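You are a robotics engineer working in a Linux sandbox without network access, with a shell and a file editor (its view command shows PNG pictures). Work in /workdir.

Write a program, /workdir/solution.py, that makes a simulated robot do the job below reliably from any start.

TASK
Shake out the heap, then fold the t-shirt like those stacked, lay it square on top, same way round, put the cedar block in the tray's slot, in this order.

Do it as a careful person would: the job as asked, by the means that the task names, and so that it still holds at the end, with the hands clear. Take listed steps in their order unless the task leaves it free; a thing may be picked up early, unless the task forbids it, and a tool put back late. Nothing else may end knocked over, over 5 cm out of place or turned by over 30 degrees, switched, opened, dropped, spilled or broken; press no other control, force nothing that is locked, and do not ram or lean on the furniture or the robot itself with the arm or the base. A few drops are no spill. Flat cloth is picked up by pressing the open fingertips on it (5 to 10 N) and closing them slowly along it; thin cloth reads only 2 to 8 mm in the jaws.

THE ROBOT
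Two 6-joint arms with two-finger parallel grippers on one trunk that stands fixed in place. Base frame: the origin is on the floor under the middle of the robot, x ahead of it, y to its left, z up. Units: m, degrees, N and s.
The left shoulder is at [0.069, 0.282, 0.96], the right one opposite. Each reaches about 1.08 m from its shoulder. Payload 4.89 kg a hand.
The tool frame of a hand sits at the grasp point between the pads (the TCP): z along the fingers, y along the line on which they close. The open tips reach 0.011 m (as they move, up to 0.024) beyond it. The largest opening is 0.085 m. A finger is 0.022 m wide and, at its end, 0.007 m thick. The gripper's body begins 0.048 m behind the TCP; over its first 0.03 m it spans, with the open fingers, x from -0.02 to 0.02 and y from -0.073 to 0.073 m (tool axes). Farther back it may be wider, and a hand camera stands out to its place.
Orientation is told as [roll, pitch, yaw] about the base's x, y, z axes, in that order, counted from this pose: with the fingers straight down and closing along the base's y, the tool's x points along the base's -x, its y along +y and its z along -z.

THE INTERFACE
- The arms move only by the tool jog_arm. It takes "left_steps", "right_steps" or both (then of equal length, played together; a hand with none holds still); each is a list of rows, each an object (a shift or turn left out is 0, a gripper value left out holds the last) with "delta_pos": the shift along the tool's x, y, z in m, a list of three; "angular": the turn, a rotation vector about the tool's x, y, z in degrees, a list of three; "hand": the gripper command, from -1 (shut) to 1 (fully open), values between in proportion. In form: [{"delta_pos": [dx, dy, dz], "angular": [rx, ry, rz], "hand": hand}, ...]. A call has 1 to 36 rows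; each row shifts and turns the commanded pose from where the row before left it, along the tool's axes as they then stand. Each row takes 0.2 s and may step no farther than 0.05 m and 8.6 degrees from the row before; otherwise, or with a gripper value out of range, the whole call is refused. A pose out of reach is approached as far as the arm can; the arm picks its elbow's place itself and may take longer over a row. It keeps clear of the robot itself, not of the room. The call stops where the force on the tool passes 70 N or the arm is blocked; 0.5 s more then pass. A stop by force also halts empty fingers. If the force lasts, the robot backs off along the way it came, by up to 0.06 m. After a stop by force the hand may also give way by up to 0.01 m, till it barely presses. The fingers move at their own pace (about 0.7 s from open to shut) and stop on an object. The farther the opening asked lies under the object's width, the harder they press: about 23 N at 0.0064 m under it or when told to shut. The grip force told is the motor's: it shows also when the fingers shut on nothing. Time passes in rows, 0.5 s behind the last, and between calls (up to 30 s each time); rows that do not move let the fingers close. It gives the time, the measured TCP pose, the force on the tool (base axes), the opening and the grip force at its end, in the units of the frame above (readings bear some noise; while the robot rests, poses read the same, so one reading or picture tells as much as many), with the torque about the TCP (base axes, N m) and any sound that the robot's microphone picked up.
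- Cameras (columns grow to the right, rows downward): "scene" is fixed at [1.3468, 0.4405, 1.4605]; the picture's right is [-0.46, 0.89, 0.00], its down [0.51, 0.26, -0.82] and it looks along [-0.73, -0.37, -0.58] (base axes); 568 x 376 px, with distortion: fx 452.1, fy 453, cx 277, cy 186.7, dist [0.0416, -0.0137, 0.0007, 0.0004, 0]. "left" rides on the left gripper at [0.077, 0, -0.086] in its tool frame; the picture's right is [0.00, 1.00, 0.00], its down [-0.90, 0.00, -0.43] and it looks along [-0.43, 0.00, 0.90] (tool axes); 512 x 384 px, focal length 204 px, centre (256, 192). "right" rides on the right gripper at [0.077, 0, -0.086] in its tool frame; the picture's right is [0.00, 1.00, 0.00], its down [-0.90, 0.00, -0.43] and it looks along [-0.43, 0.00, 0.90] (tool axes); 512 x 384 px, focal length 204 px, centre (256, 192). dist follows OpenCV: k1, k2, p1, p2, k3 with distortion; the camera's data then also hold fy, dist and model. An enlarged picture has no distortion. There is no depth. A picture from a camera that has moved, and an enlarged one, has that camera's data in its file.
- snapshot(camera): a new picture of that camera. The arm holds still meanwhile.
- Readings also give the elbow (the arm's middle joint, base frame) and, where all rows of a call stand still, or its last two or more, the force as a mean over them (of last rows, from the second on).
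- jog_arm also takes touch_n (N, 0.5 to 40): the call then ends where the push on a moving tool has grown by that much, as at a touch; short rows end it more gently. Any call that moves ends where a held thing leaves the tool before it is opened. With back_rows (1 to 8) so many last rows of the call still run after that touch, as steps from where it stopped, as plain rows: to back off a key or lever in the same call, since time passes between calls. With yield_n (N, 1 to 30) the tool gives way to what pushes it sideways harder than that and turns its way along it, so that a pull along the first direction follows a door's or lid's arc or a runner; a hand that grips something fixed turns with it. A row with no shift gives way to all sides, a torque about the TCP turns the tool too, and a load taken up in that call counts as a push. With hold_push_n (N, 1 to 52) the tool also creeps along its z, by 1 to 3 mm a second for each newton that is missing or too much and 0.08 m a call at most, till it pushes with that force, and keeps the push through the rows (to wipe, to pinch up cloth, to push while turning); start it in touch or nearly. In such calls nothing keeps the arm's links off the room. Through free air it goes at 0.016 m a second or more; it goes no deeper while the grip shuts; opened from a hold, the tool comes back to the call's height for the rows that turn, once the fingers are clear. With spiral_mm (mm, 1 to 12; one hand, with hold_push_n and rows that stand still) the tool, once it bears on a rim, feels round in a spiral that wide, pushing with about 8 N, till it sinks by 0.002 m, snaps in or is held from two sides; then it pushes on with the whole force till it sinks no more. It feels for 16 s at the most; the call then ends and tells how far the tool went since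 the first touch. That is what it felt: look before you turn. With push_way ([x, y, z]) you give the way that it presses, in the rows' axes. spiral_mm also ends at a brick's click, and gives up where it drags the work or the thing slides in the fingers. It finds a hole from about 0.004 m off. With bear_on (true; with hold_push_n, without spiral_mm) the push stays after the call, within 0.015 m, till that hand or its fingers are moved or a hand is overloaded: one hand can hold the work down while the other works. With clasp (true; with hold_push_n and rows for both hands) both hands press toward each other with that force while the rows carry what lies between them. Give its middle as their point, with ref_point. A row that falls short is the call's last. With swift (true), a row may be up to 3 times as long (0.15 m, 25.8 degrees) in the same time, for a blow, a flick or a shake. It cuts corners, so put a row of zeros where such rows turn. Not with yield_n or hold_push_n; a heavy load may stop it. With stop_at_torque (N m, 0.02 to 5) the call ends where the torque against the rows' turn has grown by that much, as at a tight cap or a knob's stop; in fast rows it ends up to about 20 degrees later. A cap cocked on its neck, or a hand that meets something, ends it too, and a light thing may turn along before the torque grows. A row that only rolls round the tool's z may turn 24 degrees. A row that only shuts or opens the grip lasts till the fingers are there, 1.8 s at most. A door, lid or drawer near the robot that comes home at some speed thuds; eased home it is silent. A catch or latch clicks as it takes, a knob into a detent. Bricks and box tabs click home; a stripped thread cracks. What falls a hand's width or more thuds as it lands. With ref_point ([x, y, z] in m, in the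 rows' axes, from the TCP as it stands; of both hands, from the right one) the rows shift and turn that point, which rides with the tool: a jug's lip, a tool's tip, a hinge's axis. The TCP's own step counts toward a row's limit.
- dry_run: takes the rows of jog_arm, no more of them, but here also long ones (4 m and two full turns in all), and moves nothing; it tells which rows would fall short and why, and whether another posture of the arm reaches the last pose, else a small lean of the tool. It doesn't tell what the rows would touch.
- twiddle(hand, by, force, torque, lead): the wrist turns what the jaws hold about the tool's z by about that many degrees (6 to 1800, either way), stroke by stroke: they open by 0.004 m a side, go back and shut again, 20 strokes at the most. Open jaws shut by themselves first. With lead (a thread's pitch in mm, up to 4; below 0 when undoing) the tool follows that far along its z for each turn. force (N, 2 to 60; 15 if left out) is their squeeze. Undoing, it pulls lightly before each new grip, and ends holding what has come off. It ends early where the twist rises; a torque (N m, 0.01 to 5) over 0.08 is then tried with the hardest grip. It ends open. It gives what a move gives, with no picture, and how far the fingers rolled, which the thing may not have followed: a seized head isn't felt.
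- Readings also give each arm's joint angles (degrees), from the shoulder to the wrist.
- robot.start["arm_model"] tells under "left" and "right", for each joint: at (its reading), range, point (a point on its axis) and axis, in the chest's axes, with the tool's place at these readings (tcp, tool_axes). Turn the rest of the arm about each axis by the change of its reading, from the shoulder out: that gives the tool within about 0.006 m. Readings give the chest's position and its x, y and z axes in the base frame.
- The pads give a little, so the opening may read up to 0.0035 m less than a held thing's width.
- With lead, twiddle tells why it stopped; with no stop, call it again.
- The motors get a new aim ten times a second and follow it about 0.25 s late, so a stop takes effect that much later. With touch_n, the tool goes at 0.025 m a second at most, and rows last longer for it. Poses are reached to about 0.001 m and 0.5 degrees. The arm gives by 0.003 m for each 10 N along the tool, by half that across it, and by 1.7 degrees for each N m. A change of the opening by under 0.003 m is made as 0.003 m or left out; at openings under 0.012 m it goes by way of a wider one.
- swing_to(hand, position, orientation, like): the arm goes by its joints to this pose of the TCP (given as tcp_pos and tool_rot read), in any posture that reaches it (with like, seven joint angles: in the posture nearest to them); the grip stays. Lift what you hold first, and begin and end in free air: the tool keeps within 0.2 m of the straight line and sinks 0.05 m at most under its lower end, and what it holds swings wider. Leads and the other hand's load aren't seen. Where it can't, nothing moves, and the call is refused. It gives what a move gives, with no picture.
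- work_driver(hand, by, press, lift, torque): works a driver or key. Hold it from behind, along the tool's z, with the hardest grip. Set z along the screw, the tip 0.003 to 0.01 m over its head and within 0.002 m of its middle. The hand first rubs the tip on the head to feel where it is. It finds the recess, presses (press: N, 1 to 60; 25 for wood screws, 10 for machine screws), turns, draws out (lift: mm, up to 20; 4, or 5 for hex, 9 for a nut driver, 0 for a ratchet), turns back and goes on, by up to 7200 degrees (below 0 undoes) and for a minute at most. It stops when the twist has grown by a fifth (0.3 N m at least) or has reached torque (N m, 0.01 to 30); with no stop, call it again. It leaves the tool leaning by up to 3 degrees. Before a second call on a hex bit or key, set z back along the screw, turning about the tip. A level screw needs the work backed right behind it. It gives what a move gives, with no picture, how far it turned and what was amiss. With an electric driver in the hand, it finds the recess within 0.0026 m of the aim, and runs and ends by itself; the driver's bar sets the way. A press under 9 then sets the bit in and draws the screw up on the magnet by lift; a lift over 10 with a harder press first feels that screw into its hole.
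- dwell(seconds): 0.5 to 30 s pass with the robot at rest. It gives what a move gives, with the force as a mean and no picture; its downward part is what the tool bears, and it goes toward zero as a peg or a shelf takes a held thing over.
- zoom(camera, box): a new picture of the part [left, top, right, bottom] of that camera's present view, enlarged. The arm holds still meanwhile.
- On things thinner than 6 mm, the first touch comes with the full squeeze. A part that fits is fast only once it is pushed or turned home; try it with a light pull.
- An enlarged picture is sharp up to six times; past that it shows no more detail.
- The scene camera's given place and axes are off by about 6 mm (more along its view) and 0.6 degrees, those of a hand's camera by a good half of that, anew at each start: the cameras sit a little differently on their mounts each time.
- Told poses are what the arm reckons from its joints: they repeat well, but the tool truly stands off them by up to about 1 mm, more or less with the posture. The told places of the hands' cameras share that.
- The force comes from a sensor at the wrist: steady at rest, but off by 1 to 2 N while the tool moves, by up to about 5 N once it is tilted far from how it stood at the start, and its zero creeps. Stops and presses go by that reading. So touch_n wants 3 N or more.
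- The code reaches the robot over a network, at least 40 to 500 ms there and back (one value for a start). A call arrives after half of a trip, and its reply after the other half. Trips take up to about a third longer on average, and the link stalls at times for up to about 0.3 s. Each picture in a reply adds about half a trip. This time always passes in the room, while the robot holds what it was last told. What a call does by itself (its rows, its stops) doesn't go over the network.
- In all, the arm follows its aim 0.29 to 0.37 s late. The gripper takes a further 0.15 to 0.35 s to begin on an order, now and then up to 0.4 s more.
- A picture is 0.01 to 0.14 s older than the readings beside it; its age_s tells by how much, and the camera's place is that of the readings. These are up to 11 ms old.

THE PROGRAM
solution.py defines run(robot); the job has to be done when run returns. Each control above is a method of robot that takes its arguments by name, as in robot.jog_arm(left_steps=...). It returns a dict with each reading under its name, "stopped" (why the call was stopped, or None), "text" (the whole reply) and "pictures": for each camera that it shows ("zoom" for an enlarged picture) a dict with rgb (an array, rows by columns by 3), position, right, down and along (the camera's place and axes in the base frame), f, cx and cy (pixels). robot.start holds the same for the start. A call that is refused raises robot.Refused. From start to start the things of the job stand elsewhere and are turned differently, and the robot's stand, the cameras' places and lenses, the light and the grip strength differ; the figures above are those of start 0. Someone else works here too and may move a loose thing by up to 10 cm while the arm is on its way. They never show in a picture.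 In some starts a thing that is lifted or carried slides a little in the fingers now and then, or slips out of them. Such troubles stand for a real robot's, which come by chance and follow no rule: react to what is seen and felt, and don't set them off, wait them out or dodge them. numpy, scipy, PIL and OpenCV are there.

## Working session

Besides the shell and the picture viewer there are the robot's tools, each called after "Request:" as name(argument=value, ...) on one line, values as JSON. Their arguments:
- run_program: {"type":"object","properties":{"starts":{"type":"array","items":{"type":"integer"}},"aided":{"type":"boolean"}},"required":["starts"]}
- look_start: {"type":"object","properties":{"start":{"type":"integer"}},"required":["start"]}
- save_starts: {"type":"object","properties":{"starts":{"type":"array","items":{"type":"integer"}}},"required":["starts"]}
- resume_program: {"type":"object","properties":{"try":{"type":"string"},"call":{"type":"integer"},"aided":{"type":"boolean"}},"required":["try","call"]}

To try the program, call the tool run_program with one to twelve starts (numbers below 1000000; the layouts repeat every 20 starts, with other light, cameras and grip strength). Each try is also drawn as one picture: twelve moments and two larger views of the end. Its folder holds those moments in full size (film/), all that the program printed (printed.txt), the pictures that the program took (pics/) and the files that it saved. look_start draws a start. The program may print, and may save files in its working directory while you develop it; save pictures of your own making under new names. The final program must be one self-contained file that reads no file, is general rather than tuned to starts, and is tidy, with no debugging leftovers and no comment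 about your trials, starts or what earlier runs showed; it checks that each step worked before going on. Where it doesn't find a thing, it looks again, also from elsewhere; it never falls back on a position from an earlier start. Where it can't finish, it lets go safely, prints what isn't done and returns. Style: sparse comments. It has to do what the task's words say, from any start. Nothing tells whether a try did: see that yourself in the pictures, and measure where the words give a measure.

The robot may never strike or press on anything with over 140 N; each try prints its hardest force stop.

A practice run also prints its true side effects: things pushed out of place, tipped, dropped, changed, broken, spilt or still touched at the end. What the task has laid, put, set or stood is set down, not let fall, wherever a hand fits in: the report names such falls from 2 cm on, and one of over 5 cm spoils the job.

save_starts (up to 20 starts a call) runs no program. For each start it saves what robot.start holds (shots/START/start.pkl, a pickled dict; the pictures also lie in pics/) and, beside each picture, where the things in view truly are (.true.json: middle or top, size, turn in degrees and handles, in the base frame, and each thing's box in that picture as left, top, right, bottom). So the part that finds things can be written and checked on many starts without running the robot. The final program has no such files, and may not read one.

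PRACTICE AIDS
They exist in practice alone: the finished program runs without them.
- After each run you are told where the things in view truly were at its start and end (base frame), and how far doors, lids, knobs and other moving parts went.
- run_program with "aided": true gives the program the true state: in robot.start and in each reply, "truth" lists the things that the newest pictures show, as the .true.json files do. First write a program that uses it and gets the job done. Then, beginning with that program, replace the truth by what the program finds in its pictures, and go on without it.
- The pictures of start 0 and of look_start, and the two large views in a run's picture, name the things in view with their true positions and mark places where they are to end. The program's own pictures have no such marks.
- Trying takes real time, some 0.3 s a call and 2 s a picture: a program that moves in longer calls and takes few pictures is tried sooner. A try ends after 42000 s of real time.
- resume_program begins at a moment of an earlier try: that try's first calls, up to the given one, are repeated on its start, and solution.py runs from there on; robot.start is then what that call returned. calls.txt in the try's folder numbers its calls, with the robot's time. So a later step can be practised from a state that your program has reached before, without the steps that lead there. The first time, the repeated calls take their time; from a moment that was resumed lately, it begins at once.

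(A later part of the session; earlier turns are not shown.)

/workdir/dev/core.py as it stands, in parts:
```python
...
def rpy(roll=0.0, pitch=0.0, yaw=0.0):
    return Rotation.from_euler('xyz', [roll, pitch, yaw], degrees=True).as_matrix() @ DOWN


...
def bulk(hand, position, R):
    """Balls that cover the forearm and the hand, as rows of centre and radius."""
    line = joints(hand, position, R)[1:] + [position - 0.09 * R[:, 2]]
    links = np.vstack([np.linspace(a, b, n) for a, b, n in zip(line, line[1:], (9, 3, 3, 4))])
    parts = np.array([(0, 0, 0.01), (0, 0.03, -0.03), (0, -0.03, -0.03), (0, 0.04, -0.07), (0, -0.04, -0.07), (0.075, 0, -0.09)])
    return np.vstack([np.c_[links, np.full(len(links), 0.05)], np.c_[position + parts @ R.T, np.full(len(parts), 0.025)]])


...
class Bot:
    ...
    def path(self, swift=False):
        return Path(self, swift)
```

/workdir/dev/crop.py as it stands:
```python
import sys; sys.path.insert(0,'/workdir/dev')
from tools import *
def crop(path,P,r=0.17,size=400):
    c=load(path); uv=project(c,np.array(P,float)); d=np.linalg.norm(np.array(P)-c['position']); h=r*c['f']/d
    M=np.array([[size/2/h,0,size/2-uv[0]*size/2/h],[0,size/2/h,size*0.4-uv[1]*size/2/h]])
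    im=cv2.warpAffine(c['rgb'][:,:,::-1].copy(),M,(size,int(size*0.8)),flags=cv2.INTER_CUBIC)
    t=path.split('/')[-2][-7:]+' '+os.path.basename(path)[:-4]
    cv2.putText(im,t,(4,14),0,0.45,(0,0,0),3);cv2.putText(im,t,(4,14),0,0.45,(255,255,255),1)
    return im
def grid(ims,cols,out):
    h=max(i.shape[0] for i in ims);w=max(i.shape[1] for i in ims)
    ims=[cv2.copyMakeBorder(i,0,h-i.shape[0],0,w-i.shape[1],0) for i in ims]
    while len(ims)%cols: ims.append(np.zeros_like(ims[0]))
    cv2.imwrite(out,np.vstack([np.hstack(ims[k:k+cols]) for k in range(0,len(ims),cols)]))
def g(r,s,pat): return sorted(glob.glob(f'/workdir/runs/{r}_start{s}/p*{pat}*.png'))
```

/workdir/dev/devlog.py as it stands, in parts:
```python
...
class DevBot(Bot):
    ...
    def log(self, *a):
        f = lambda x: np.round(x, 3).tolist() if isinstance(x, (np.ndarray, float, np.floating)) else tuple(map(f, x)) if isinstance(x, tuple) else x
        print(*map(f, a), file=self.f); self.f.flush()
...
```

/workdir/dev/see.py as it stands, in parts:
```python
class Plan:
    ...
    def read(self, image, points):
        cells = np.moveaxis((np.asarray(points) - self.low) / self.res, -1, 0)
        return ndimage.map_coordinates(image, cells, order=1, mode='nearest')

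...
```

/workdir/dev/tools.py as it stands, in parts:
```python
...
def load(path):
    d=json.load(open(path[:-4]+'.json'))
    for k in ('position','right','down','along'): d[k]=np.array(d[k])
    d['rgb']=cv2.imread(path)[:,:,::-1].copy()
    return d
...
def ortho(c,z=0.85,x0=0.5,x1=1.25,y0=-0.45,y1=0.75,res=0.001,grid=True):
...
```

```bash
cd /workdir; sed -n 1,200p runs/013_start2/log.txt | awk '/^STATE/{c++} c==2' | cut -c1-230; echo; sed -n 1,300p runs/013_start3/log.txt | awk '/^STATE/{c++} c==2||c==3' | cut -c1-230
```

```text
STATE misfit 3.644 area 0.078 flat False origin [0.491, 0.031] d [0.998, -0.069] front True sh False hem True off [0.116, 0.006, 0.005, 0.022] False
#30 jog_arm n=8 t=67.2 real=12  {'swift': True} | l [0.873, 0.124, 0.88] [0, 0, -94] F[0.4, 0.4, -0.1] g0.0344 | r [0.854, -0.114, 0.877] [0, 0, 86] F[-0.2, 0.0, 0.4] g0.0344
     T [[0.863, -0.139, 0.855], [0.885, 0.146, 0.856], [0.635, 0.251, 0.851], [0.673, -0.175, 0.856]] [0.737, 0.046, 0.852] 0.66 0.882
#31 jog_arm n=9 t=70.0 real=55   | l [0.857, 0.126, 0.876] [0, 0, -94] F[2.6, -0.2, 5.8] g0.0048 | r [0.838, -0.113, 0.876] [0, 0, 86] F[3.0, 0.2, 7.5] g0.0039
     T [[0.842, -0.136, 0.858], [0.861, 0.144, 0.854], [0.635, 0.251, 0.851], [0.675, -0.176, 0.855]] [0.739, 0.047, 0.852] 0.61 0.883
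#32 jog_arm n=16 t=74.2 real=91  {'swift': True} | l [0.891, -0.04, 0.888] [0, 25, 180] F[0.0, -1.4, -0.6] g0.0028 | r [0.657, -0.041, 0.887] [0, -25, 0] F[0.4, 0.6, -0.9] g0.0036
     T [[0.642, -0.047, 0.863], [0.913, -0.041, 0.878], [0.875, 0.263, 0.854], [0.716, -0.103, 0.862]] [0.801, 0.106, 0.851] 0.47 0.892
#33 jog_arm n=16 t=79.9 real=53  {'swift': True} | l [0.72, 0.12, 1.249] [0, -5, -5] F[0.3, 0.2, -0.5] g0.0851 | r [0.6, -0.248, 1.179] [0, -10, 20] F[0.0, 0.9, -1.0] g0.0851
     T [[0.645, -0.068, 0.852], [0.918, -0.052, 0.862], [0.876, 0.263, 0.853], [0.717, -0.103, 0.862]] [0.801, 0.106, 0.851] 0.49 0.891
   #34 pic p13_look_left
#35 jog_arm n=13 t=84.8 real=33  {'swift': True} | l [0.663, -0.064, 0.881] [0, -10, 0] F[0.9, -0.3, 0.2] g0.0344 | r [0.897, -0.04, 0.882] [0, 10, -180] F[0.6, 0.4, -0.5] g0.0344
     T [[0.644, -0.07, 0.852], [0.919, -0.052, 0.86], [0.876, 0.263, 0.853], [0.717, -0.103, 0.862]] [0.801, 0.106, 0.851] 0.5 0.89
#36 jog_arm n=9 t=87.5 real=62   | l [0.663, -0.048, 0.878] [0, -10, 0] F[0.4, -2.4, 7.1] g0.0048 | r [0.898, -0.024, 0.877] [0, 10, -180] F[0.1, -1.3, 1.8] g0.0036
     T [[0.645, -0.053, 0.856], [0.918, -0.028, 0.858], [0.876, 0.263, 0.853], [0.715, -0.101, 0.865]] [0.801, 0.106, 0.851] 0.47 0.888
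#37 jog_arm n=11 t=90.7 real=71  {'swift': True} | l [0.773, 0.188, 1.288] [45, -7, -97] F[-0.1, -2.2, -1.1] g0.0039 | r [0.774, -0.046, 1.291] [-45, -7, 97] F[0.1, 1.9, -2.6] g0.0036
     T [[0.785, 0.208, 1.27], [0.789, -0.058, 1.27], [0.772, -0.053, 0.984], [0.848, 0.216, 0.991]] [0.79, 0.06, 0.921] 0.16 1.287
   #38 pic p14_lifted_scene
#39 jog_arm n=4 t=93.2 real=59 stopped in row 4 (left hand): the force on the tool changed  {'touch_n': 3} | l [0.773, 0.207, 1.288] [46, -7, -97] F[0.3, -4.9, -1.5] g0.0039 | r [0.773, -0.065, 1.29] [-45, -7, 97] F[-0.2, 4.5, -2.
     T [[0.785, 0.226, 1.27], [0.789, -0.076, 1.27], [0.769, -0.071, 0.979], [0.848, 0.21, 0.984]] [0.781, 0.06, 0.921] 0.13 1.286
#40 jog_arm n=10 t=96.2 real=59  {'swift': True} | l [0.773, 0.202, 1.288] [46, -7, -97] F[0.3, -3.6, -1.3] g0.0039 | r [0.773, -0.06, 1.291] [-45, -7, 97] F[-0.3, 2.7, -2.6] g0.0036
     T [[0.785, 0.221, 1.27], [0.789, -0.071, 1.271], [0.817, -0.063, 0.976], [0.887, 0.202, 0.993]] [0.814, 0.059, 0.919] 0.19 1.287
   #41 pic p15_hang_scene
#42 jog_arm n=19 t=101.3 real=100  {'swift': True} | l [0.956, 0.191, 0.884] [26, -18, -99] F[-1.0, -2.1, -0.5] g0.0039 | r [0.956, -0.08, 0.885] [-26, -18, 99] F[-0.4, 3.0, -1.5] g0.0036
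     T [[0.962, 0.206, 0.861], [0.965, -0.086, 0.859], [0.715, -0.169, 0.854], [0.72, 0.242, 0.851]] [0.628, 0.041, 0.852] 0.87 0.883
   #43 pic p16_ahead_scene
#44 jog_arm n=10 t=105.5 real=62  {'swift': True} | l [0.718, 0.121, 1.249] [0, -5, -5] F[0.5, -0.1, -0.8] g0.0851 | r [0.599, -0.249, 1.179] [0, -10, 20] F[0.0, 0.7, -1.0] g0.0851
     T [[0.969, 0.197, 0.86], [0.971, -0.086, 0.862], [0.715, -0.17, 0.854], [0.722, 0.242, 0.851]] [0.629, 0.04, 0.852] 0.89 0.873
   #45 pic p17_look_left
   #46 pic p18_look_left
   #47 pic p19_state_zleft

STATE misfit 9.46 area 0.072 flat False origin [0.517, 0.064] d [0.989, -0.15] front False sh False hem True off [0.077, 0.003, 0.003, 0.028] False
#30 jog_arm n=9 t=64.6 real=14  {'swift': True} | l [0.913, 0.136, 0.881] [0, -25, -99] F[0.9, 0.8, -1.2] g0.0339 | r [0.869, -0.111, 0.878] [0, 0, 82] F[-0.1, 0.1, 0.1] g0.0336
     T [[0.875, -0.129, 0.859], [0.924, 0.144, 0.852], [0.645, 0.243, 0.851], [0.671, -0.152, 0.851]] [0.773, 0.054, 0.852] 0.61 0.884
#31 jog_arm n=9 t=67.5 real=55   | l [0.898, 0.138, 0.878] [0, -25, -99] F[2.6, 0.9, 5.0] g0.0035 | r [0.852, -0.109, 0.876] [0, 0, 82] F[2.5, -1.0, 7.1] g0.0046
     T [[0.851, -0.121, 0.864], [0.899, 0.145, 0.857], [0.648, 0.242, 0.851], [0.671, -0.152, 0.851]] [0.776, 0.054, 0.852] 0.58 0.885
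#32 jog_arm n=8 t=70.4 real=77  {'swift': True} | l [0.774, 0.19, 1.289] [45, -7, -97] F[2.1, 1.1, -0.3] g0.0024 | r [0.773, -0.049, 1.288] [-46, -7, 97] F[-1.6, -1.0, -1.0] g0.0038
     T [[0.783, -0.06, 1.279], [0.787, 0.203, 1.275], [0.758, 0.236, 0.967], [0.758, -0.116, 0.98]] [0.782, 0.075, 0.909] 0.18 1.281
   #33 pic p13_lifted_scene
#34 jog_arm n=4 t=73.2 real=53 stopped in row 4 (right hand): the force on the tool changed {'touch_n': 3} | l [0.774, 0.208, 1.288] [45, -7, -97] F[1.9, -1.5, -0.4] g0.0024 | r [0.773, -0.068, 1.288] [-46, -7, 97] F[-1.6, 2.0, -0
     T [[0.782, -0.079, 1.279], [0.788, 0.221, 1.275], [0.821, 0.235, 0.97], [0.812, -0.105, 0.974]] [0.782, 0.069, 0.917] 0.12 1.28
#35 jog_arm n=10 t=76.2 real=54  {'swift': True} | l [0.774, 0.203, 1.289] [45, -7, -97] F[2.1, 0.2, -0.5] g0.0024 | r [0.773, -0.063, 1.287] [-46, -7, 97] F[-1.9, -0.4, -0.6] g0.0038
     T [[0.782, -0.073, 1.279], [0.788, 0.216, 1.275], [0.839, 0.237, 0.97], [0.854, -0.091, 0.978]] [0.802, 0.075, 0.913] 0.14 1.28
   #36 pic p14_hang_scene
#37 jog_arm n=19 t=81.6 real=94  {'swift': True} | l [0.958, 0.191, 0.886] [26, -18, -99] F[1.7, -0.3, -0.7] g0.0024 | r [0.958, -0.083, 0.886] [-26, -18, 98] F[-1.4, 0.0, 0.2] g0.0038
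     T [[0.964, -0.091, 0.873], [0.968, 0.201, 0.867], [0.696, 0.231, 0.851], [0.702, -0.145, 0.852]] [0.615, 0.061, 0.855] 0.91 0.883
   #38 pic p15_ahead_scene
#39 jog_arm n=10 t=86.7 real=47  {'swift': True} | l [0.722, 0.121, 1.25] [0, -5, -5] F[-0.3, -0.1, -0.5] g0.0851 | r [0.6, -0.252, 1.177] [0, -10, 20] F[-0.5, -0.2, 0.1] g0.0851
     T [[0.986, -0.089, 0.863], [0.997, 0.186, 0.859], [0.699, 0.231, 0.851], [0.702, -0.145, 0.851]] [0.615, 0.061, 0.854] 0.94 0.883
   #40 pic p16_look_left
   #41 pic p17_look_left
   #42 pic p18_state_zleft
STATE misfit 5.415 area 0.114 flat True origin [0.603, 0.066] d [0.999, -0.039] front True sh True hem True off [0.003, 0.003, 0.003, 0.041] False
#43 jog_arm n=8 t=92.8 real=22  {'swift': True} | l [0.98, 0.19, 0.882] [0, -35, -77] F[1.6, 1.4, -0.9] g0.0343 | r [0.972, -0.088, 0.882] [0, -35, 73] F[-1.4, -1.6, 0.4] g0.0343
     T [[0.986, -0.089, 0.863], [0.997, 0.185, 0.859], [0.699, 0.231, 0.851], [0.702, -0.145, 0.851]] [0.615, 0.061, 0.854] 0.94 0.883
#44 jog_arm n=9 t=95.6 real=49   | l [0.964, 0.186, 0.878] [0, -35, -77] F[3.1, 1.7, 2.8] g0.0024 | r [0.956, -0.084, 0.878] [0, -35, 73] F[-0.1, -2.6, 4.2] g0.0035
     T [[0.957, -0.082, 0.863], [0.966, 0.178, 0.853], [0.701, 0.231, 0.851], [0.706, -0.146, 0.851]] [0.618, 0.06, 0.853] 0.93 0.883
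#45 jog_arm n=18 t=101.2 real=108  {'swift': True} | l [0.895, -0.04, 0.889] [0, 25, 180] F[0.4, 0.2, -0.2] g0.0024 | r [0.657, -0.039, 0.89] [0, -25, 0] F[-0.8, -0.1, 0.4] g0.0032
     T [[0.656, -0.04, 0.875], [0.912, -0.041, 0.868], [0.812, 0.225, 0.851], [0.743, -0.112, 0.854]] [0.689, 0.12, 0.852] 0.53 0.882
#46 jog_arm n=16 t=106.0 real=73  {'swift': True} | l [0.72, 0.122, 1.249] [0, -5, -5] F[-0.3, -0.4, -0.5] g0.0851 | r [0.601, -0.251, 1.179] [0, -10, 20] F[0.1, 0.1, -0.1] g0.0851
     T [[0.653, -0.058, 0.86], [0.91, -0.049, 0.865], [0.812, 0.225, 0.851], [0.743, -0.112, 0.854]] [0.689, 0.12, 0.852] 0.55 0.882
   #47 pic p19_look_left
#48 jog_arm n=13 t=110.5 real=19  {'swift': True} | l [0.665, -0.045, 0.88] [0, -5, 0] F[-0.4, 0.8, 0.2] g0.0339 | r [0.902, -0.039, 0.881] [0, 10, 180] F[0.1, 0.2, 0.8] g0.0339
     T [[0.651, -0.057, 0.861], [0.911, -0.047, 0.865], [0.812, 0.225, 0.851], [0.743, -0.112, 0.854]] [0.689, 0.12, 0.852] 0.55 0.882
#49 jog_arm n=9 t=113.3 real=71   | l [0.665, -0.029, 0.877] [0, -5, 0] F[-0.5, -2.2, 7.2] g0.0028 | r [0.902, -0.024, 0.877] [0, 10, 180] F[-0.6, -2.1, 5.0] g0.0049
     T [[0.651, -0.03, 0.86], [0.909, -0.025, 0.865], [0.814, 0.223, 0.851], [0.742, -0.113, 0.854]] [0.689, 0.121, 0.852] 0.52 0.882
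#50 jog_arm n=11 t=116.8 real=77  {'swift': True} | l [0.775, 0.189, 1.288] [45, -7, -97] F[2.1, 1.0, -0.6] g0.0028 | r [0.776, -0.048, 1.29] [-45, -7, 97] F[-1.8, -0.9, -0.7] g0.0046
     T [[0.788, 0.203, 1.274], [0.785, -0.049, 1.279], [0.828, -0.061, 0.981], [0.791, 0.255, 0.983]] [0.781, 0.066, 0.918] 0.16 1.286
   #51 pic p20_lifted_scene
#52 jog_arm n=4 t=119.4 real=59 stopped in row 4 (right hand): the force on the tool changed {'touch_n': 3} | l [0.775, 0.206, 1.288] [45, -7, -97] F[2.4, -0.4, -0.3] g0.0028 | r [0.776, -0.065, 1.29] [-45, -7, 97] F[-1.6, 1.2, -0
     T [[0.788, 0.219, 1.274], [0.784, -0.066, 1.279], [0.801, -0.079, 0.981], [0.843, 0.23, 0.98]] [0.793, 0.063, 0.924] 0.12 1.289
#53 jog_arm n=10 t=122.6 real=64  {'swift': True} | l [0.775, 0.202, 1.288] [45, -7, -97] F[2.4, 0.7, -0.4] g0.0028 | r [0.776, -0.061, 1.29] [-45, -7, 97] F[-1.8, -0.1, -0.1] g0.0046
     T [[0.788, 0.215, 1.274], [0.785, -0.061, 1.279], [0.81, -0.085, 0.981], [0.858, 0.226, 0.981]] [0.807, 0.065, 0.922] 0.16 1.288
   #54 pic p21_hang_scene
#55 jog_arm n=19 t=128.1 real=94  {'swift': True} | l [0.958, 0.19, 0.885] [26, -18, -99] F[1.6, 0.4, -0.3] g0.0028 | r [0.96, -0.08, 0.886] [-26, -18, 99] F[-1.7, -0.7, 0.2] g0.0049
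     T [[0.966, 0.2, 0.866], [0.964, -0.078, 0.873], [0.695, -0.106, 0.866], [0.723, 0.259, 0.851]] [0.631, 0.047, 0.852] 0.86 0.888
   #56 pic p22_ahead_scene
#57 jog_arm n=10 t=133.4 real=53  {'swift': True} | l [0.722, 0.121, 1.25] [0, -5, -5] F[-0.6, 0.1, -0.4] g0.0851 | r [0.601, -0.249, 1.179] [0, -10, 20] F[-0.1, -0.3, -0.1] g0.0851
     T [[0.987, 0.197, 0.869], [0.996, -0.058, 0.867], [0.696, -0.106, 0.866], [0.723, 0.259, 0.851]] [0.631, 0.047, 0.852] 0.94 0.877
   #58 pic p23_look_left
   #59 pic p24_look_left
   #60 pic p25_state_zleft
```

```bash
cd /workdir/dev; cat > v5.py <<'E'
from crop import *
ims=[]
def o(f,x0=0.58,x1=1.04,y0=-0.2,y1=0.3):
    im=ortho(load(f),0.857,x0,x1,y0,y1,0.0013); t=f.split('/')[-2][-7:]+os.path.basename(f)[:-4]
    cv2.putText(im,t,(34,28),0,0.45,(0,0,0),3);cv2.putText(im,t,(34,28),0,0.45,(255,255,255),1); return im
for s,(a,b,c,d,e) in {0:(12,13,15,16,19),2:(12,13,15,16,19),3:(18,19,21,22,25)}.items():
    f=lambda k: glob.glob(f'/workdir/runs/013_start{s}/p{k:02d}*.png')[0]
    ims+=[o(f(a)),o(f(b)),crop(f(c),(0.78,0.07,1.22),0.22,400),crop(f(d),(0.93,0.05,0.88),0.22,400),o(f(e))]
grid(ims,5,'a.png')
E
python3 v5.py
```

```text
(no output)
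```

View /workdir/dev/a.png

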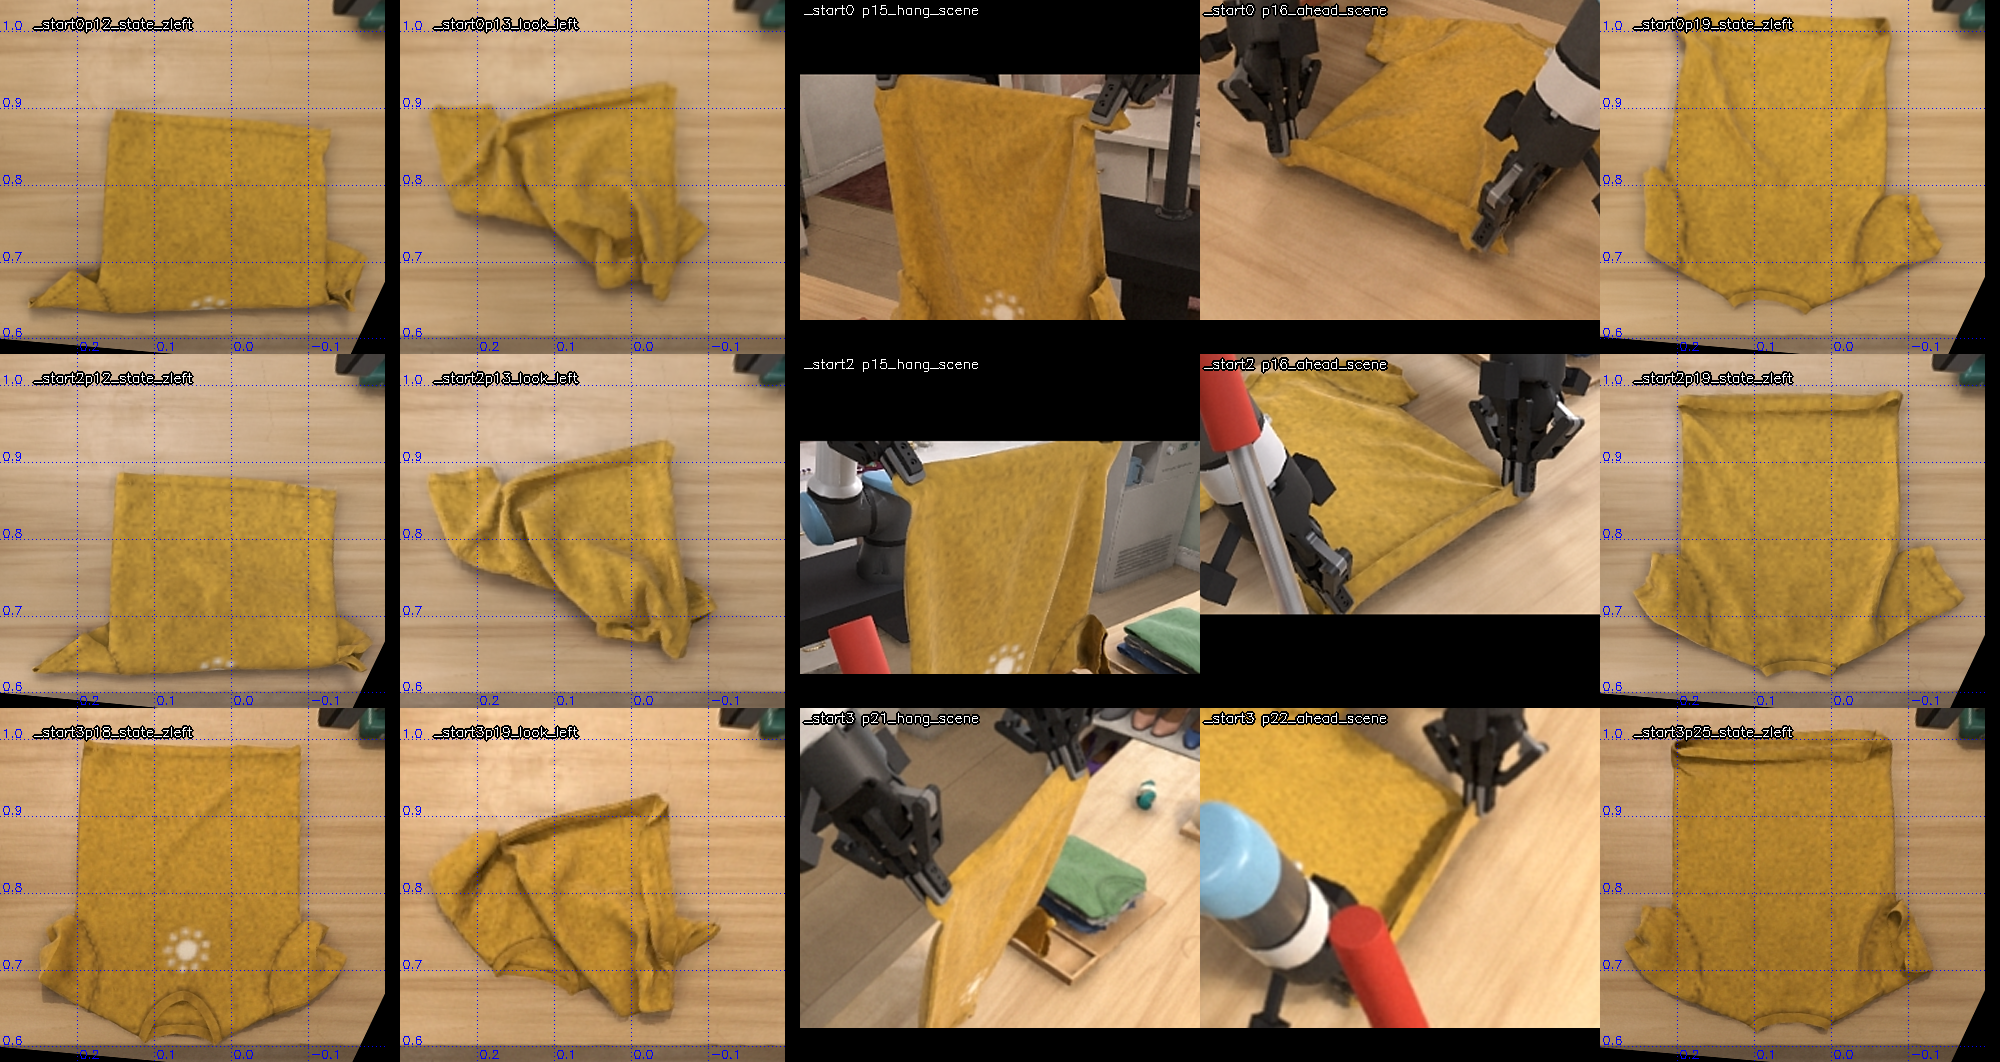

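```bash
cd /workdir; for n in 2 3; do awk '/^FOLD held right/{c=1} /^STACKED/{c=0} c' runs/013_start$n/log.txt | grep -v "pic p" | awk '/^TRAY/{t++} t!=1' | cut -c1-200; echo; done
```

```text
FOLD held right [-0.009, -0.01, -0.014] -0.002
#67 jog_arm n=10 t=147.7 real=41  {'swift': True} | l [0.72, 0.12, 1.25] [0, -5, -5] F[0.1, -0.3, -0.3] g0.0851 | r [0.6, -0.25, 1.18] [0, -10, 20] F[0.5, 0.1, -0.7] g0.0851
     T [[0.968, 0.073, 0.872], [0.939, 0.043, 0.886], [0.721, 0.053, 0.882], [0.727, 0.052, 0.857]] [0.634, 0.039, 0.852] 0.47 0.892
FOLD sides [[-0.003, -0.003, -0.001, 0.001, 0.006, 0.0], [-0.003, -0.008, -0.01, -0.018, -0.037, -0.057]]
#71 jog_arm n=8 t=151.8 real=21  {'swift': True} | l [0.984, 0.143, 0.882] [0, -30, -60] F[-0.4, -1.3, -0.1] g0.0400 | r [0.973, 0.016, 0.884] [0, -40, 60] F[-0.7, 1.5, -0.4] g0.0400
     T [[0.971, 0.073, 0.875], [0.94, 0.042, 0.868], [0.721, 0.053, 0.882], [0.727, 0.052, 0.857]] [0.634, 0.039, 0.852] 0.47 0.89
#72 jog_arm n=9 t=155.2 real=87   | l [0.967, 0.134, 0.88] [0, -30, -60] F[1.1, -0.4, 5.7] g0.0025 | r [0.956, 0.025, 0.881] [0, -40, 60] F[0.5, 0.6, 4.3] g0.0017
     T [[0.968, 0.074, 0.877], [0.942, 0.043, 0.867], [0.724, 0.052, 0.882], [0.73, 0.051, 0.857]] [0.637, 0.036, 0.852] 0.46 0.89
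#73 jog_arm n=18 t=159.7 real=176   | l [0.663, 0.136, 0.901] [43, -21, -109] F[-0.3, -2.1, -0.5] g0.0020 | r [0.672, 0.032, 0.9] [-43, -21, 108] F[-1.4, 1.9, -1.3] g0.0017
     T [[0.668, 0.071, 0.873], [0.681, 0.054, 0.854], [0.718, 0.054, 0.872], [0.73, 0.05, 0.859]] [0.637, 0.036, 0.852] 0.27 0.908
#75 jog_arm n=13 t=163.7 real=62  {'swift': True} | l [0.719, 0.121, 1.25] [0, -5, -5] F[0.3, -0.6, 0.2] g0.0851 | r [0.599, -0.251, 1.179] [0, -10, 20] F[0.1, 0.5, -0.5] g0.0851
     T [[0.661, 0.075, 0.857], [0.681, 0.053, 0.855], [0.719, 0.053, 0.873], [0.73, 0.05, 0.859]] [0.637, 0.036, 0.852] 0.27 0.907
FOLD cross [0.186, 0.178] 0.933 -0.386
#79 jog_arm n=4 t=166.7 real=5  {'swift': True} | l [0.79, 0.496, 1.148] [0, 0, 0] F[0.4, 0.5, 0.2] g0.0851
TRAY [-0.0, -0.002] ([0.735, 0.362], -0.5) ([0.735, 0.212], -1.0)
#88 jog_arm n=2 t=182.9 real=5  {'swift': True} | l [0.721, 0.119, 1.25] [0, -5, -5] F[-0.1, -0.1, -0.1] g0.0851 | r [0.601, -0.251, 1.179] [0, -10, 20] F[-0.2, 0.7, -1.5] g0.0851
#90 jog_arm n=8 t=186.0 real=20  {'swift': True} | l [0.812, 0.123, 0.884] [0, -25, -90] F[-0.7, -0.2, 3.0] g0.0451 | r [0.812, -0.007, 0.882] [0, -25, 89] F[-0.9, 0.9, 0.3] g0.0451
     T [[0.66, 0.076, 0.857], [0.681, 0.053, 0.855], [0.718, 0.053, 0.873], [0.73, 0.05, 0.859]] [0.637, 0.036, 0.852] 0.27 0.907
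#91 jog_arm n=9 t=188.7 real=88   | l [0.792, 0.122, 0.885] [0, -25, -90] F[3.1, -0.6, 9.1] g0.0048 | r [0.79, -0.007, 0.879] [0, -25, 89] F[2.0, 0.7, 5.0] g0.0056
     T [[0.659, 0.077, 0.857], [0.679, 0.052, 0.855], [0.713, 0.053, 0.873], [0.728, 0.049, 0.861]] [0.637, 0.036, 0.852] 0.25 0.903
#92 jog_arm n=22 t=194.2 real=155  {'swift': True} | l [0.64, 0.428, 0.954] [48, -18, -108] F[0.7, -1.8, -0.2] g0.0031 | r [0.639, 0.298, 0.954] [-48, -17, 108] F[1.0, 2.2, -2.6] g0.0056
     T [[0.796, 0.381, 0.928], [0.755, 0.353, 0.937], [0.743, 0.359, 0.938], [0.778, 0.374, 0.935]] [0.828, 0.316, 0.921] 0.29 0.967
#94 jog_arm n=14 t=199.1 real=82  {'swift': True} | l [0.72, 0.118, 1.249] [0, -5, -5] F[0.2, -0.3, -0.3] g0.0851 | r [0.602, -0.25, 1.18] [0, -10, 20] F[-0.1, 0.7, -0.1] g0.0848
     T [[0.797, 0.381, 0.926], [0.757, 0.352, 0.934], [0.745, 0.359, 0.936], [0.78, 0.374, 0.934]] [0.828, 0.315, 0.921] 0.3 0.959
#95 jog_arm n=3 t=201.6 real=7  {'swift': True} | l [0.776, 0.361, 1.148] [0, 0, 0] F[0.5, 0.0, -0.2] g0.0851

FOLD held right [0.012, 0.012, 0.006] 0.019
#82 jog_arm n=2 t=176.7 real=37   | l [0.716, 0.069, 0.893] [-48, -17, 21] F[2.1, 1.7, -0.9] g0.0046
     T [[1.004, 0.086, 0.866], [0.996, 0.064, 0.868], [0.697, 0.06, 0.881], [0.745, 0.039, 0.858]] [0.636, 0.043, 0.852] 0.52 0.889
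FOLD held right [-0.006, -0.008, -0.008] 0.002
#84 jog_arm n=10 t=181.6 real=41  {'swift': True} | l [0.722, 0.119, 1.249] [0, -5, -5] F[-0.3, 0.1, -0.2] g0.0851 | r [0.601, -0.25, 1.179] [0, -10, 20] F[-0.3, 0.1, -0.2] g0.0851
     T [[1.004, 0.086, 0.866], [0.996, 0.063, 0.869], [0.701, 0.067, 0.881], [0.743, 0.035, 0.857]] [0.636, 0.043, 0.852] 0.53 0.892
FOLD sides [[-0.01, -0.007, -0.007, -0.001, -0.0, -0.002], [-0.008, -0.008, -0.011, -0.01, -0.014, -0.021]]
#88 jog_arm n=8 t=186.1 real=14  {'swift': True} | l [0.992, 0.143, 0.884] [0, -30, -58] F[1.2, 0.8, -0.2] g0.0399 | r [0.991, 0.004, 0.884] [0, -40, 47] F[-1.6, -1.9, 0.5] g0.0403
     T [[1.003, 0.086, 0.862], [0.996, 0.063, 0.87], [0.701, 0.067, 0.881], [0.743, 0.035, 0.857]] [0.636, 0.043, 0.852] 0.53 0.892
#89 jog_arm n=9 t=189.0 real=53   | l [0.976, 0.133, 0.88] [0, -30, -58] F[2.0, 2.0, 4.0] g0.0021 | r [0.977, 0.016, 0.88] [0, -40, 48] F[-0.8, -3.3, 4.5] g0.0032
     T [[1.005, 0.087, 0.864], [0.994, 0.062, 0.872], [0.703, 0.067, 0.881], [0.746, 0.035, 0.857]] [0.638, 0.043, 0.852] 0.51 0.892
#90 jog_arm n=18 t=194.6 real=133   | l [0.653, 0.12, 0.902] [43, -21, -107] F[2.5, 1.5, -0.6] g0.0021 | r [0.657, 0.004, 0.903] [-43, -21, 110] F[-2.3, -2.1, 0.7] g0.0024
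     T [[0.642, 0.087, 0.861], [0.65, 0.03, 0.861], [0.696, 0.06, 0.874], [0.745, 0.034, 0.857]] [0.638, 0.043, 0.852] 0.28 0.905
#92 jog_arm n=13 t=199.8 real=50  {'swift': True} | l [0.72, 0.119, 1.249] [0, -5, -5] F[-0.4, -0.3, -0.7] g0.0851 | r [0.601, -0.25, 1.18] [0, -10, 20] F[-0.6, -0.3, -0.3] g0.0851
     T [[0.642, 0.089, 0.858], [0.648, 0.025, 0.857], [0.697, 0.06, 0.875], [0.745, 0.034, 0.857]] [0.638, 0.043, 0.852] 0.28 0.905
FOLD cross [0.189, 0.178] 0.955 2.136
#96 jog_arm n=4 t=203.6 real=7  {'swift': True} | l [0.78, 0.487, 1.151] [0, 0, 0] F[-0.2, 0.0, -0.5] g0.0851
TRAY [-0.0, -0.005] ([0.721, 0.384], -8.0) ([0.704, 0.236], -8.0)
#105 jog_arm n=3 t=221.8 real=7  {'swift': True} | l [0.72, 0.12, 1.25] [0, -5, -5] F[-0.5, 0.2, -0.6] g0.0851 | r [0.6, -0.25, 1.18] [0, -10, 20] F[-0.9, -0.2, -0.3] g0.0851
#107 jog_arm n=8 t=225.1 real=24  {'swift': True} | l [0.814, 0.133, 0.883] [0, -25, -88] F[0.8, 0.9, 0.4] g0.0451 | r [0.819, -0.006, 0.884] [0, -25, 92] F[-0.5, -1.3, 2.2] g0.0451
     T [[0.643, 0.091, 0.859], [0.648, 0.025, 0.856], [0.699, 0.06, 0.877], [0.746, 0.034, 0.856]] [0.639, 0.043, 0.852] 0.28 0.901
#108 jog_arm n=9 t=228.0 real=109   | l [0.793, 0.133, 0.882] [1, -26, -88] F[3.8, 1.5, 9.7] g0.0028 | r [0.798, -0.008, 0.883] [0, -25, 92] F[2.7, -1.8, 11.6] g0.0063
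     T [[0.646, 0.095, 0.857], [0.65, 0.027, 0.856], [0.7, 0.061, 0.875], [0.745, 0.033, 0.857]] [0.642, 0.045, 0.852] 0.26 0.896
#109 jog_arm n=23 t=233.8 real=157  {'swift': True} | l [0.639, 0.466, 0.954] [48, -17, -116] F[2.9, 2.0, -0.9] g0.0024 | r [0.618, 0.328, 0.95] [-47, -17, 100] F[-1.3, -1.4, 0.1] g0.0056
     T [[0.813, 0.473, 0.87], [0.793, 0.293, 0.927], [0.761, 0.364, 0.931], [0.784, 0.405, 0.931]] [0.821, 0.334, 0.918] 0.35 0.955
#111 jog_arm n=14 t=239.2 real=61  {'swift': True} | l [0.722, 0.119, 1.248] [0, -5, -5] F[-0.4, 0.0, -0.7] g0.0851 | r [0.598, -0.25, 1.179] [0, -10, 20] F[-0.4, -0.5, -0.1] g0.0851
     T [[0.813, 0.472, 0.869], [0.794, 0.293, 0.926], [0.762, 0.364, 0.93], [0.785, 0.405, 0.931]] [0.821, 0.334, 0.918] 0.35 0.955
#112 jog_arm n=3 t=241.1 real=6  {'swift': True} | l [0.761, 0.385, 1.149] [0, 0, 0] F[-0.8, -0.1, -0.7] g0.0851
```

```bash
cd /workdir/dev; cat > t17.py <<'E'
import re,glob,sys,numpy as np
exec(open('core.py').read())
pat=re.compile(r'\| l (\[.*?\]) (\[.*?\]) F.*?\| r (\[.*?\]) (\[.*?\]) F')
rows=[]
for f in sorted(glob.glob('/workdir/runs/01[0-3]_start*/log.txt')):
    L=open(f).read().split('\n')
    for i,l in enumerate(L):
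        m=pat.search(l)
        if not m: continue
        lp,lr,rp,rr=[np.array(eval(x),float) for x in m.groups()]
        a,b=bulk('left',lp,rpy(*lr)),bulk('right',rp,rpy(*rr))
        d=(np.linalg.norm(a[:,None,:3]-b[None,:,:3],axis=-1)-a[:,None,3]-b[None,:,3])
        k=np.unravel_index(d.argmin(),d.shape)
        rows.append((d.min(),f.split('/')[-2],l.split()[0],k,lp,lr,rp,rr,'meet' in L[i+1]+L[min(i+2,len(L)-1)]))
for r in sorted(rows,key=lambda r:r[0])[:32]: print('%.3f'%r[0],r[1],r[2],tuple(map(int,r[3])),*[x.tolist() for x in r[4:8]],r[8])
print()
for r in rows:
    if r[8]: print('%.3f'%r[0],r[1],r[2],tuple(map(int,r[3])),*[x.tolist() for x in r[4:8]],r[8])
E
python3 t17.py
```

```text
0.016 012_start16 #71 (16, 14) [0.706, 0.255, 0.88] [0.0, -5.0, -44.0] [0.842, 0.1, 0.881] [0.0, 30.0, 150.0] False
0.019 012_start16 #72 (16, 14) [0.694, 0.242, 0.877] [0.0, -5.0, -45.0] [0.833, 0.087, 0.878] [0.0, 30.0, 151.0] False
0.020 013_start7 #67 (17, 11) [0.71, -0.115, 1.05] [0.0, -35.0, 0.0] [0.932, -0.095, 1.052] [0.0, -29.0, 16.0] True
0.020 013_start7 #66 (17, 11) [0.71, -0.115, 1.05] [0.0, -35.0, 0.0] [0.932, -0.095, 1.053] [0.0, -29.0, 16.0] True
0.020 012_start9 #35 (16, 11) [0.66, -0.054, 0.88] [0.0, -5.0, 0.0] [0.894, -0.046, 0.88] [0.0, 10.0, -180.0] False
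0.020 010_start0 #67 (16, 11) [0.668, -0.056, 0.882] [0.0, -5.0, 0.0] [0.903, -0.041, 0.882] [0.0, 10.0, -180.0] False
0.021 010_start0 #68 (16, 11) [0.668, -0.042, 0.877] [0.0, -5.0, 0.0] [0.903, -0.024, 0.877] [0.0, 10.0, -180.0] False
0.021 010_start3 #79 (16, 11) [0.668, -0.046, 0.881] [0.0, -5.0, 0.0] [0.901, -0.047, 0.881] [0.0, 10.0, 180.0] False
0.022 010_start7 #54 (5, 14) [0.972, 0.18, 0.884] [0.0, -25.0, -2.0] [0.736, 0.222, 0.886] [0.0, -30.0, -2.0] False
0.022 010_start3 #80 (16, 11) [0.668, -0.03, 0.878] [0.0, -5.0, 0.0] [0.901, -0.031, 0.877] [0.0, 10.0, 180.0] False
0.022 011_start4 #35 (16, 11) [0.666, -0.043, 0.88] [0.0, -5.0, 0.0] [0.899, -0.046, 0.882] [0.0, 10.0, -180.0] False
0.022 013_start2 #49 (5, 14) [0.953, 0.184, 0.882] [0.0, -20.0, -15.0] [0.722, 0.24, 0.882] [0.0, -25.0, 0.0] False
0.022 013_start0 #62 (18, 11) [0.727, -0.107, 0.878] [0.0, -26.0, -4.0] [0.961, -0.059, 0.877] [0.0, -35.0, 41.0] False
0.023 012_start9 #36 (16, 11) [0.66, -0.037, 0.876] [0.0, -5.0, 0.0] [0.895, -0.03, 0.878] [0.0, 10.0, 180.0] False
0.023 011_start12 #55 (17, 11) [0.725, -0.115, 0.879] [0.0, -20.0, -3.0] [0.962, -0.082, 0.878] [0.0, -35.0, 42.0] False
0.023 011_start4 #36 (16, 11) [0.666, -0.026, 0.876] [0.0, -5.0, 0.0] [0.899, -0.031, 0.877] [0.0, 10.0, -180.0] False
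0.024 010_start2 #83 (11, 17) [0.942, 0.166, 0.878] [0.0, -21.0, 1.0] [0.703, 0.201, 0.88] [0.0, -20.0, 1.0] False
0.024 013_start7 #44 (4, 14) [0.959, 0.193, 0.883] [0.0, -20.0, -15.0] [0.708, 0.247, 0.882] [0.0, -25.0, 0.0] False
0.024 013_start3 #48 (16, 11) [0.665, -0.045, 0.88] [0.0, -5.0, 0.0] [0.902, -0.039, 0.881] [0.0, 10.0, 180.0] False
0.024 011_start5 #52 (16, 11) [0.666, -0.044, 0.882] [0.0, -5.0, 0.0] [0.902, -0.048, 0.88] [0.0, 10.0, -180.0] False
0.024 012_start18 #32 (11, 17) [0.89, -0.04, 0.888] [0.0, 25.0, -180.0] [0.657, -0.04, 0.888] [0.0, -25.0, 0.0] False
0.024 010_start2 #35 (16, 11) [0.66, -0.052, 0.882] [0.0, -5.0, 0.0] [0.898, -0.046, 0.881] [0.0, 10.0, 180.0] False
0.025 013_start3 #49 (16, 11) [0.665, -0.029, 0.877] [0.0, -5.0, 0.0] [0.902, -0.024, 0.877] [0.0, 10.0, 180.0] False
0.025 010_start7 #55 (11, 17) [0.971, 0.165, 0.879] [0.0, -26.0, -2.0] [0.736, 0.206, 0.879] [0.0, -30.0, -2.0] False
0.025 013_start0 #32 (11, 17) [0.896, -0.041, 0.888] [0.0, 25.0, 180.0] [0.661, -0.041, 0.89] [0.0, -25.0, 0.0] False
0.025 012_start15 #120 (11, 17) [0.896, -0.04, 0.889] [0.0, 25.0, -180.0] [0.661, -0.04, 0.89] [0.0, -25.0, 0.0] False
0.025 010_start3 #76 (11, 17) [0.893, -0.04, 0.888] [0.0, 25.0, 180.0] [0.658, -0.039, 0.888] [0.0, -25.0, 0.0] False
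0.025 010_start2 #36 (16, 11) [0.661, -0.036, 0.876] [0.0, -5.0, 0.0] [0.899, -0.03, 0.877] [0.0, 10.0, 180.0] False
0.026 013_start2 #32 (11, 17) [0.891, -0.04, 0.888] [0.0, 25.0, 180.0] [0.657, -0.041, 0.887] [0.0, -25.0, 0.0] False
0.026 010_start8 #54 (5, 14) [0.962, 0.187, 0.881] [0.0, -25.0, -1.0] [0.708, 0.226, 0.88] [0.0, -25.0, 0.0] False
0.026 013_start3 #77 (18, 11) [0.714, -0.096, 0.88] [0.0, -25.0, 2.0] [0.971, -0.064, 0.878] [0.0, -35.0, 32.0] False
0.026 012_start16 #88 (16, 11) [0.668, -0.04, 0.882] [0.0, -5.0, -1.0] [0.905, -0.046, 0.88] [0.0, 10.0, 180.0] False

0.031 013_start7 #56 (17, 11) [0.709, -0.117, 0.937] [0.0, -35.0, 0.0] [0.932, -0.096, 0.953] [0.0, -28.0, 16.0] True
0.031 013_start7 #60 (17, 11) [0.708, -0.118, 0.938] [0.0, -35.0, 0.0] [0.935, -0.095, 0.95] [0.0, -28.0, 15.0] True
0.029 013_start7 #64 (17, 11) [0.711, -0.116, 0.937] [1.0, -35.0, 0.0] [0.933, -0.095, 0.952] [0.0, -28.0, 16.0] True
0.020 013_start7 #66 (17, 11) [0.71, -0.115, 1.05] [0.0, -35.0, 0.0] [0.932, -0.095, 1.053] [0.0, -29.0, 16.0] True
0.020 013_start7 #67 (17, 11) [0.71, -0.115, 1.05] [0.0, -35.0, 0.0] [0.932, -0.095, 1.052] [0.0, -29.0, 16.0] True
```

```bash
cd /workdir/dev; cat > t18.py <<'E'
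import re,glob,sys,numpy as np
for f in sorted(glob.glob('/workdir/runs/0*_start*/log.txt')):
    L=open(f).read().split('\n'); T=[]
    def T_before(i):
        for j in range(i,-1,-1):
            if L[j].startswith('     T '):
                m=re.match(r'\s+T (\[\[.*\]\]) (\[.*\]) (\S+) (\S+)',L[j]); return np.array(eval(m[1])),np.array(eval(m[2])),float(m[4])
    for i,l in enumerate(L):
        if 'pilelaid' in l:
            k2=[j for j in range(i) if 'fold2_z' in L[j]]; k3=[j for j in range(i) if 'fold3_z' in L[j]]; tr=[x for x in L[:i] if x.startswith('TRAY')]
            if not(k2 and k3 and tr): continue
            t=[float(x) for x in re.findall(r'-?\d+\.\d+',tr[-1])]; a=np.radians(t[4]); F=np.array([[np.cos(a),-np.sin(a)],[np.sin(a),np.cos(a)]])
            c2,n2,_=T_before(k2[-1]); c3,n3,z3=T_before(k3[-1]); c4,n4,z4=T_before(min(i+3,len(L)-1))
            o=lambda v: np.round(v*1000).astype(int).tolist()
            print(f.split('/')[-2].ljust(12),'strip',o(c2[:2,1]-n2[1]),'cross',o(c3[:2,1]-n3[1]),o(c3[:2,0]-n3[0]),'top',z3,'pile',o((c4[:2,:2]-t[2:4])@F),'z',o(c4[:2,2]),'neck',o((n4[:2]-t[2:4])@F),'top',z4)
E
python3 t18.py; python3 - <<'E'
from crop import *
ims=[]
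for s in (19,0,1,3):
    fs=sorted(glob.glob(f'/workdir/runs/013_start{s}/film/*')); print(s,[os.path.basename(f) for f in fs][:16])
E
```

```text
009_start0   strip [42, -33] cross [42, -18] [50, 57] top 0.895 pile [[57, 106], [39, -57]] z [923, 931] neck [114, -14] top 0.952
009_start1   strip [53, -44] cross [40, -72] [25, 28] top 0.899 pile [[49, 62], [29, -87]] z [925, 940] neck [112, 5] top 0.957
009_start3   strip [38, -14] cross [35, -11] [41, 31] top 0.907 pile [[45, 50], [52, -51]] z [929, 924] neck [113, -18] top 0.953
009_start7   strip [74, -12] cross [53, -51] [44, 40] top 0.915 pile [[28, 105], [33, -83]] z [913, 930] neck [110, 3] top 0.956
009_start8   strip [49, -28] cross [46, -38] [42, 49] top 0.906 pile [[37, 109], [35, -88]] z [899, 930] neck [109, -13] top 0.957
010_start7   strip [14, -32] cross [43, -35] [-6, -5] top 0.895 pile [[87, 47], [77, -90]] z [930, 920] neck [92, -10] top 0.953
010_start8   strip [51, -19] cross [41, -35] [-25, -18] top 0.889 pile [[88, 71], [89, -85]] z [925, 928] neck [81, 6] top 0.953
011_start10  strip [32, 10] cross [1, -51] [-11, -1] top 0.897 pile [[90, 55], [81, -61]] z [928, 930] neck [97, 22] top 0.959
011_start14  strip [42, 37] cross [-21, -57] [-5, 18] top 0.9 pile [[73, 25], [55, -91]] z [928, 917] neck [86, 42] top 0.95
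011_start5   strip [61, 28] cross [17, -29] [-1, 20] top 0.899 pile [[76, 56], [68, -89]] z [927, 899] neck [106, 22] top 0.953
011_start6   strip [51, 47] cross [16, -21] [2, 28] top 0.897 pile [[86, 36], [72, -60]] z [926, 927] neck [102, 4] top 0.953
012_start13  strip [-2, -32] cross [22, -31] [-5, 5] top 0.888 pile [[88, 77], [68, -45]] z [921, 935] neck [92, 15] top 0.955
013_start0   strip [-3, -24] cross [35, -28] [13, 7] top 0.896 pile [[74, 82], [79, -64]] z [916, 925] neck [106, -16] top 0.955
013_start1   strip [19, -34] cross [5, -44] [-1, -3] top 0.893 pile [[91, 65], [71, -75]] z [924, 923] neck [93, -1] top 0.954
013_start19  strip [16, -11] cross [19, -22] [-7, 3] top 0.89 pile [[92, 84], [70, -39]] z [919, 931] neck [93, -7] top 0.956
013_start2   strip [34, 4] cross [39, 17] [24, 44] top 0.907 pile [[62, 20], [22, -10]] z [926, 934] neck [93, -46] top 0.959
013_start3   strip [43, 20] cross [46, -18] [4, 10] top 0.905 pile [[79, 100], [85, -80]] z [869, 926] neck [106, -36] top 0.955
19 ['00_0s.png', '01_17s.png', '02_49s.png', '03_68s.png', '04_78s.png', '05_94s.png', '06_117s.png', '07_139s.png', '08_166s.png', '09_195s.png', '10_242s.png', '11_273s.png']
0 ['00_0s.png', '01_18s.png', '02_44s.png', '03_63s.png', '04_87s.png', '05_102s.png', '06_118s.png', '07_146s.png', '08_167s.png', '09_192s.png', '10_240s.png', '11_271s.png']
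1 ['00_0s.png', '01_18s.png', '02_56s.png', '03_72s.png', '04_86s.png', '05_104s.png', '06_122s.png', '07_140s.png', '08_171s.png', '09_187s.png', '10_224s.png', '11_256s.png']
3 ['00_0s.png', '01_27s.png', '02_48s.png', '03_70s.png', '04_82s.png', '05_101s.png', '06_129s.png', '07_155s.png', '08_195s.png', '09_234s.png', '10_272s.png', '11_334s.png']
```

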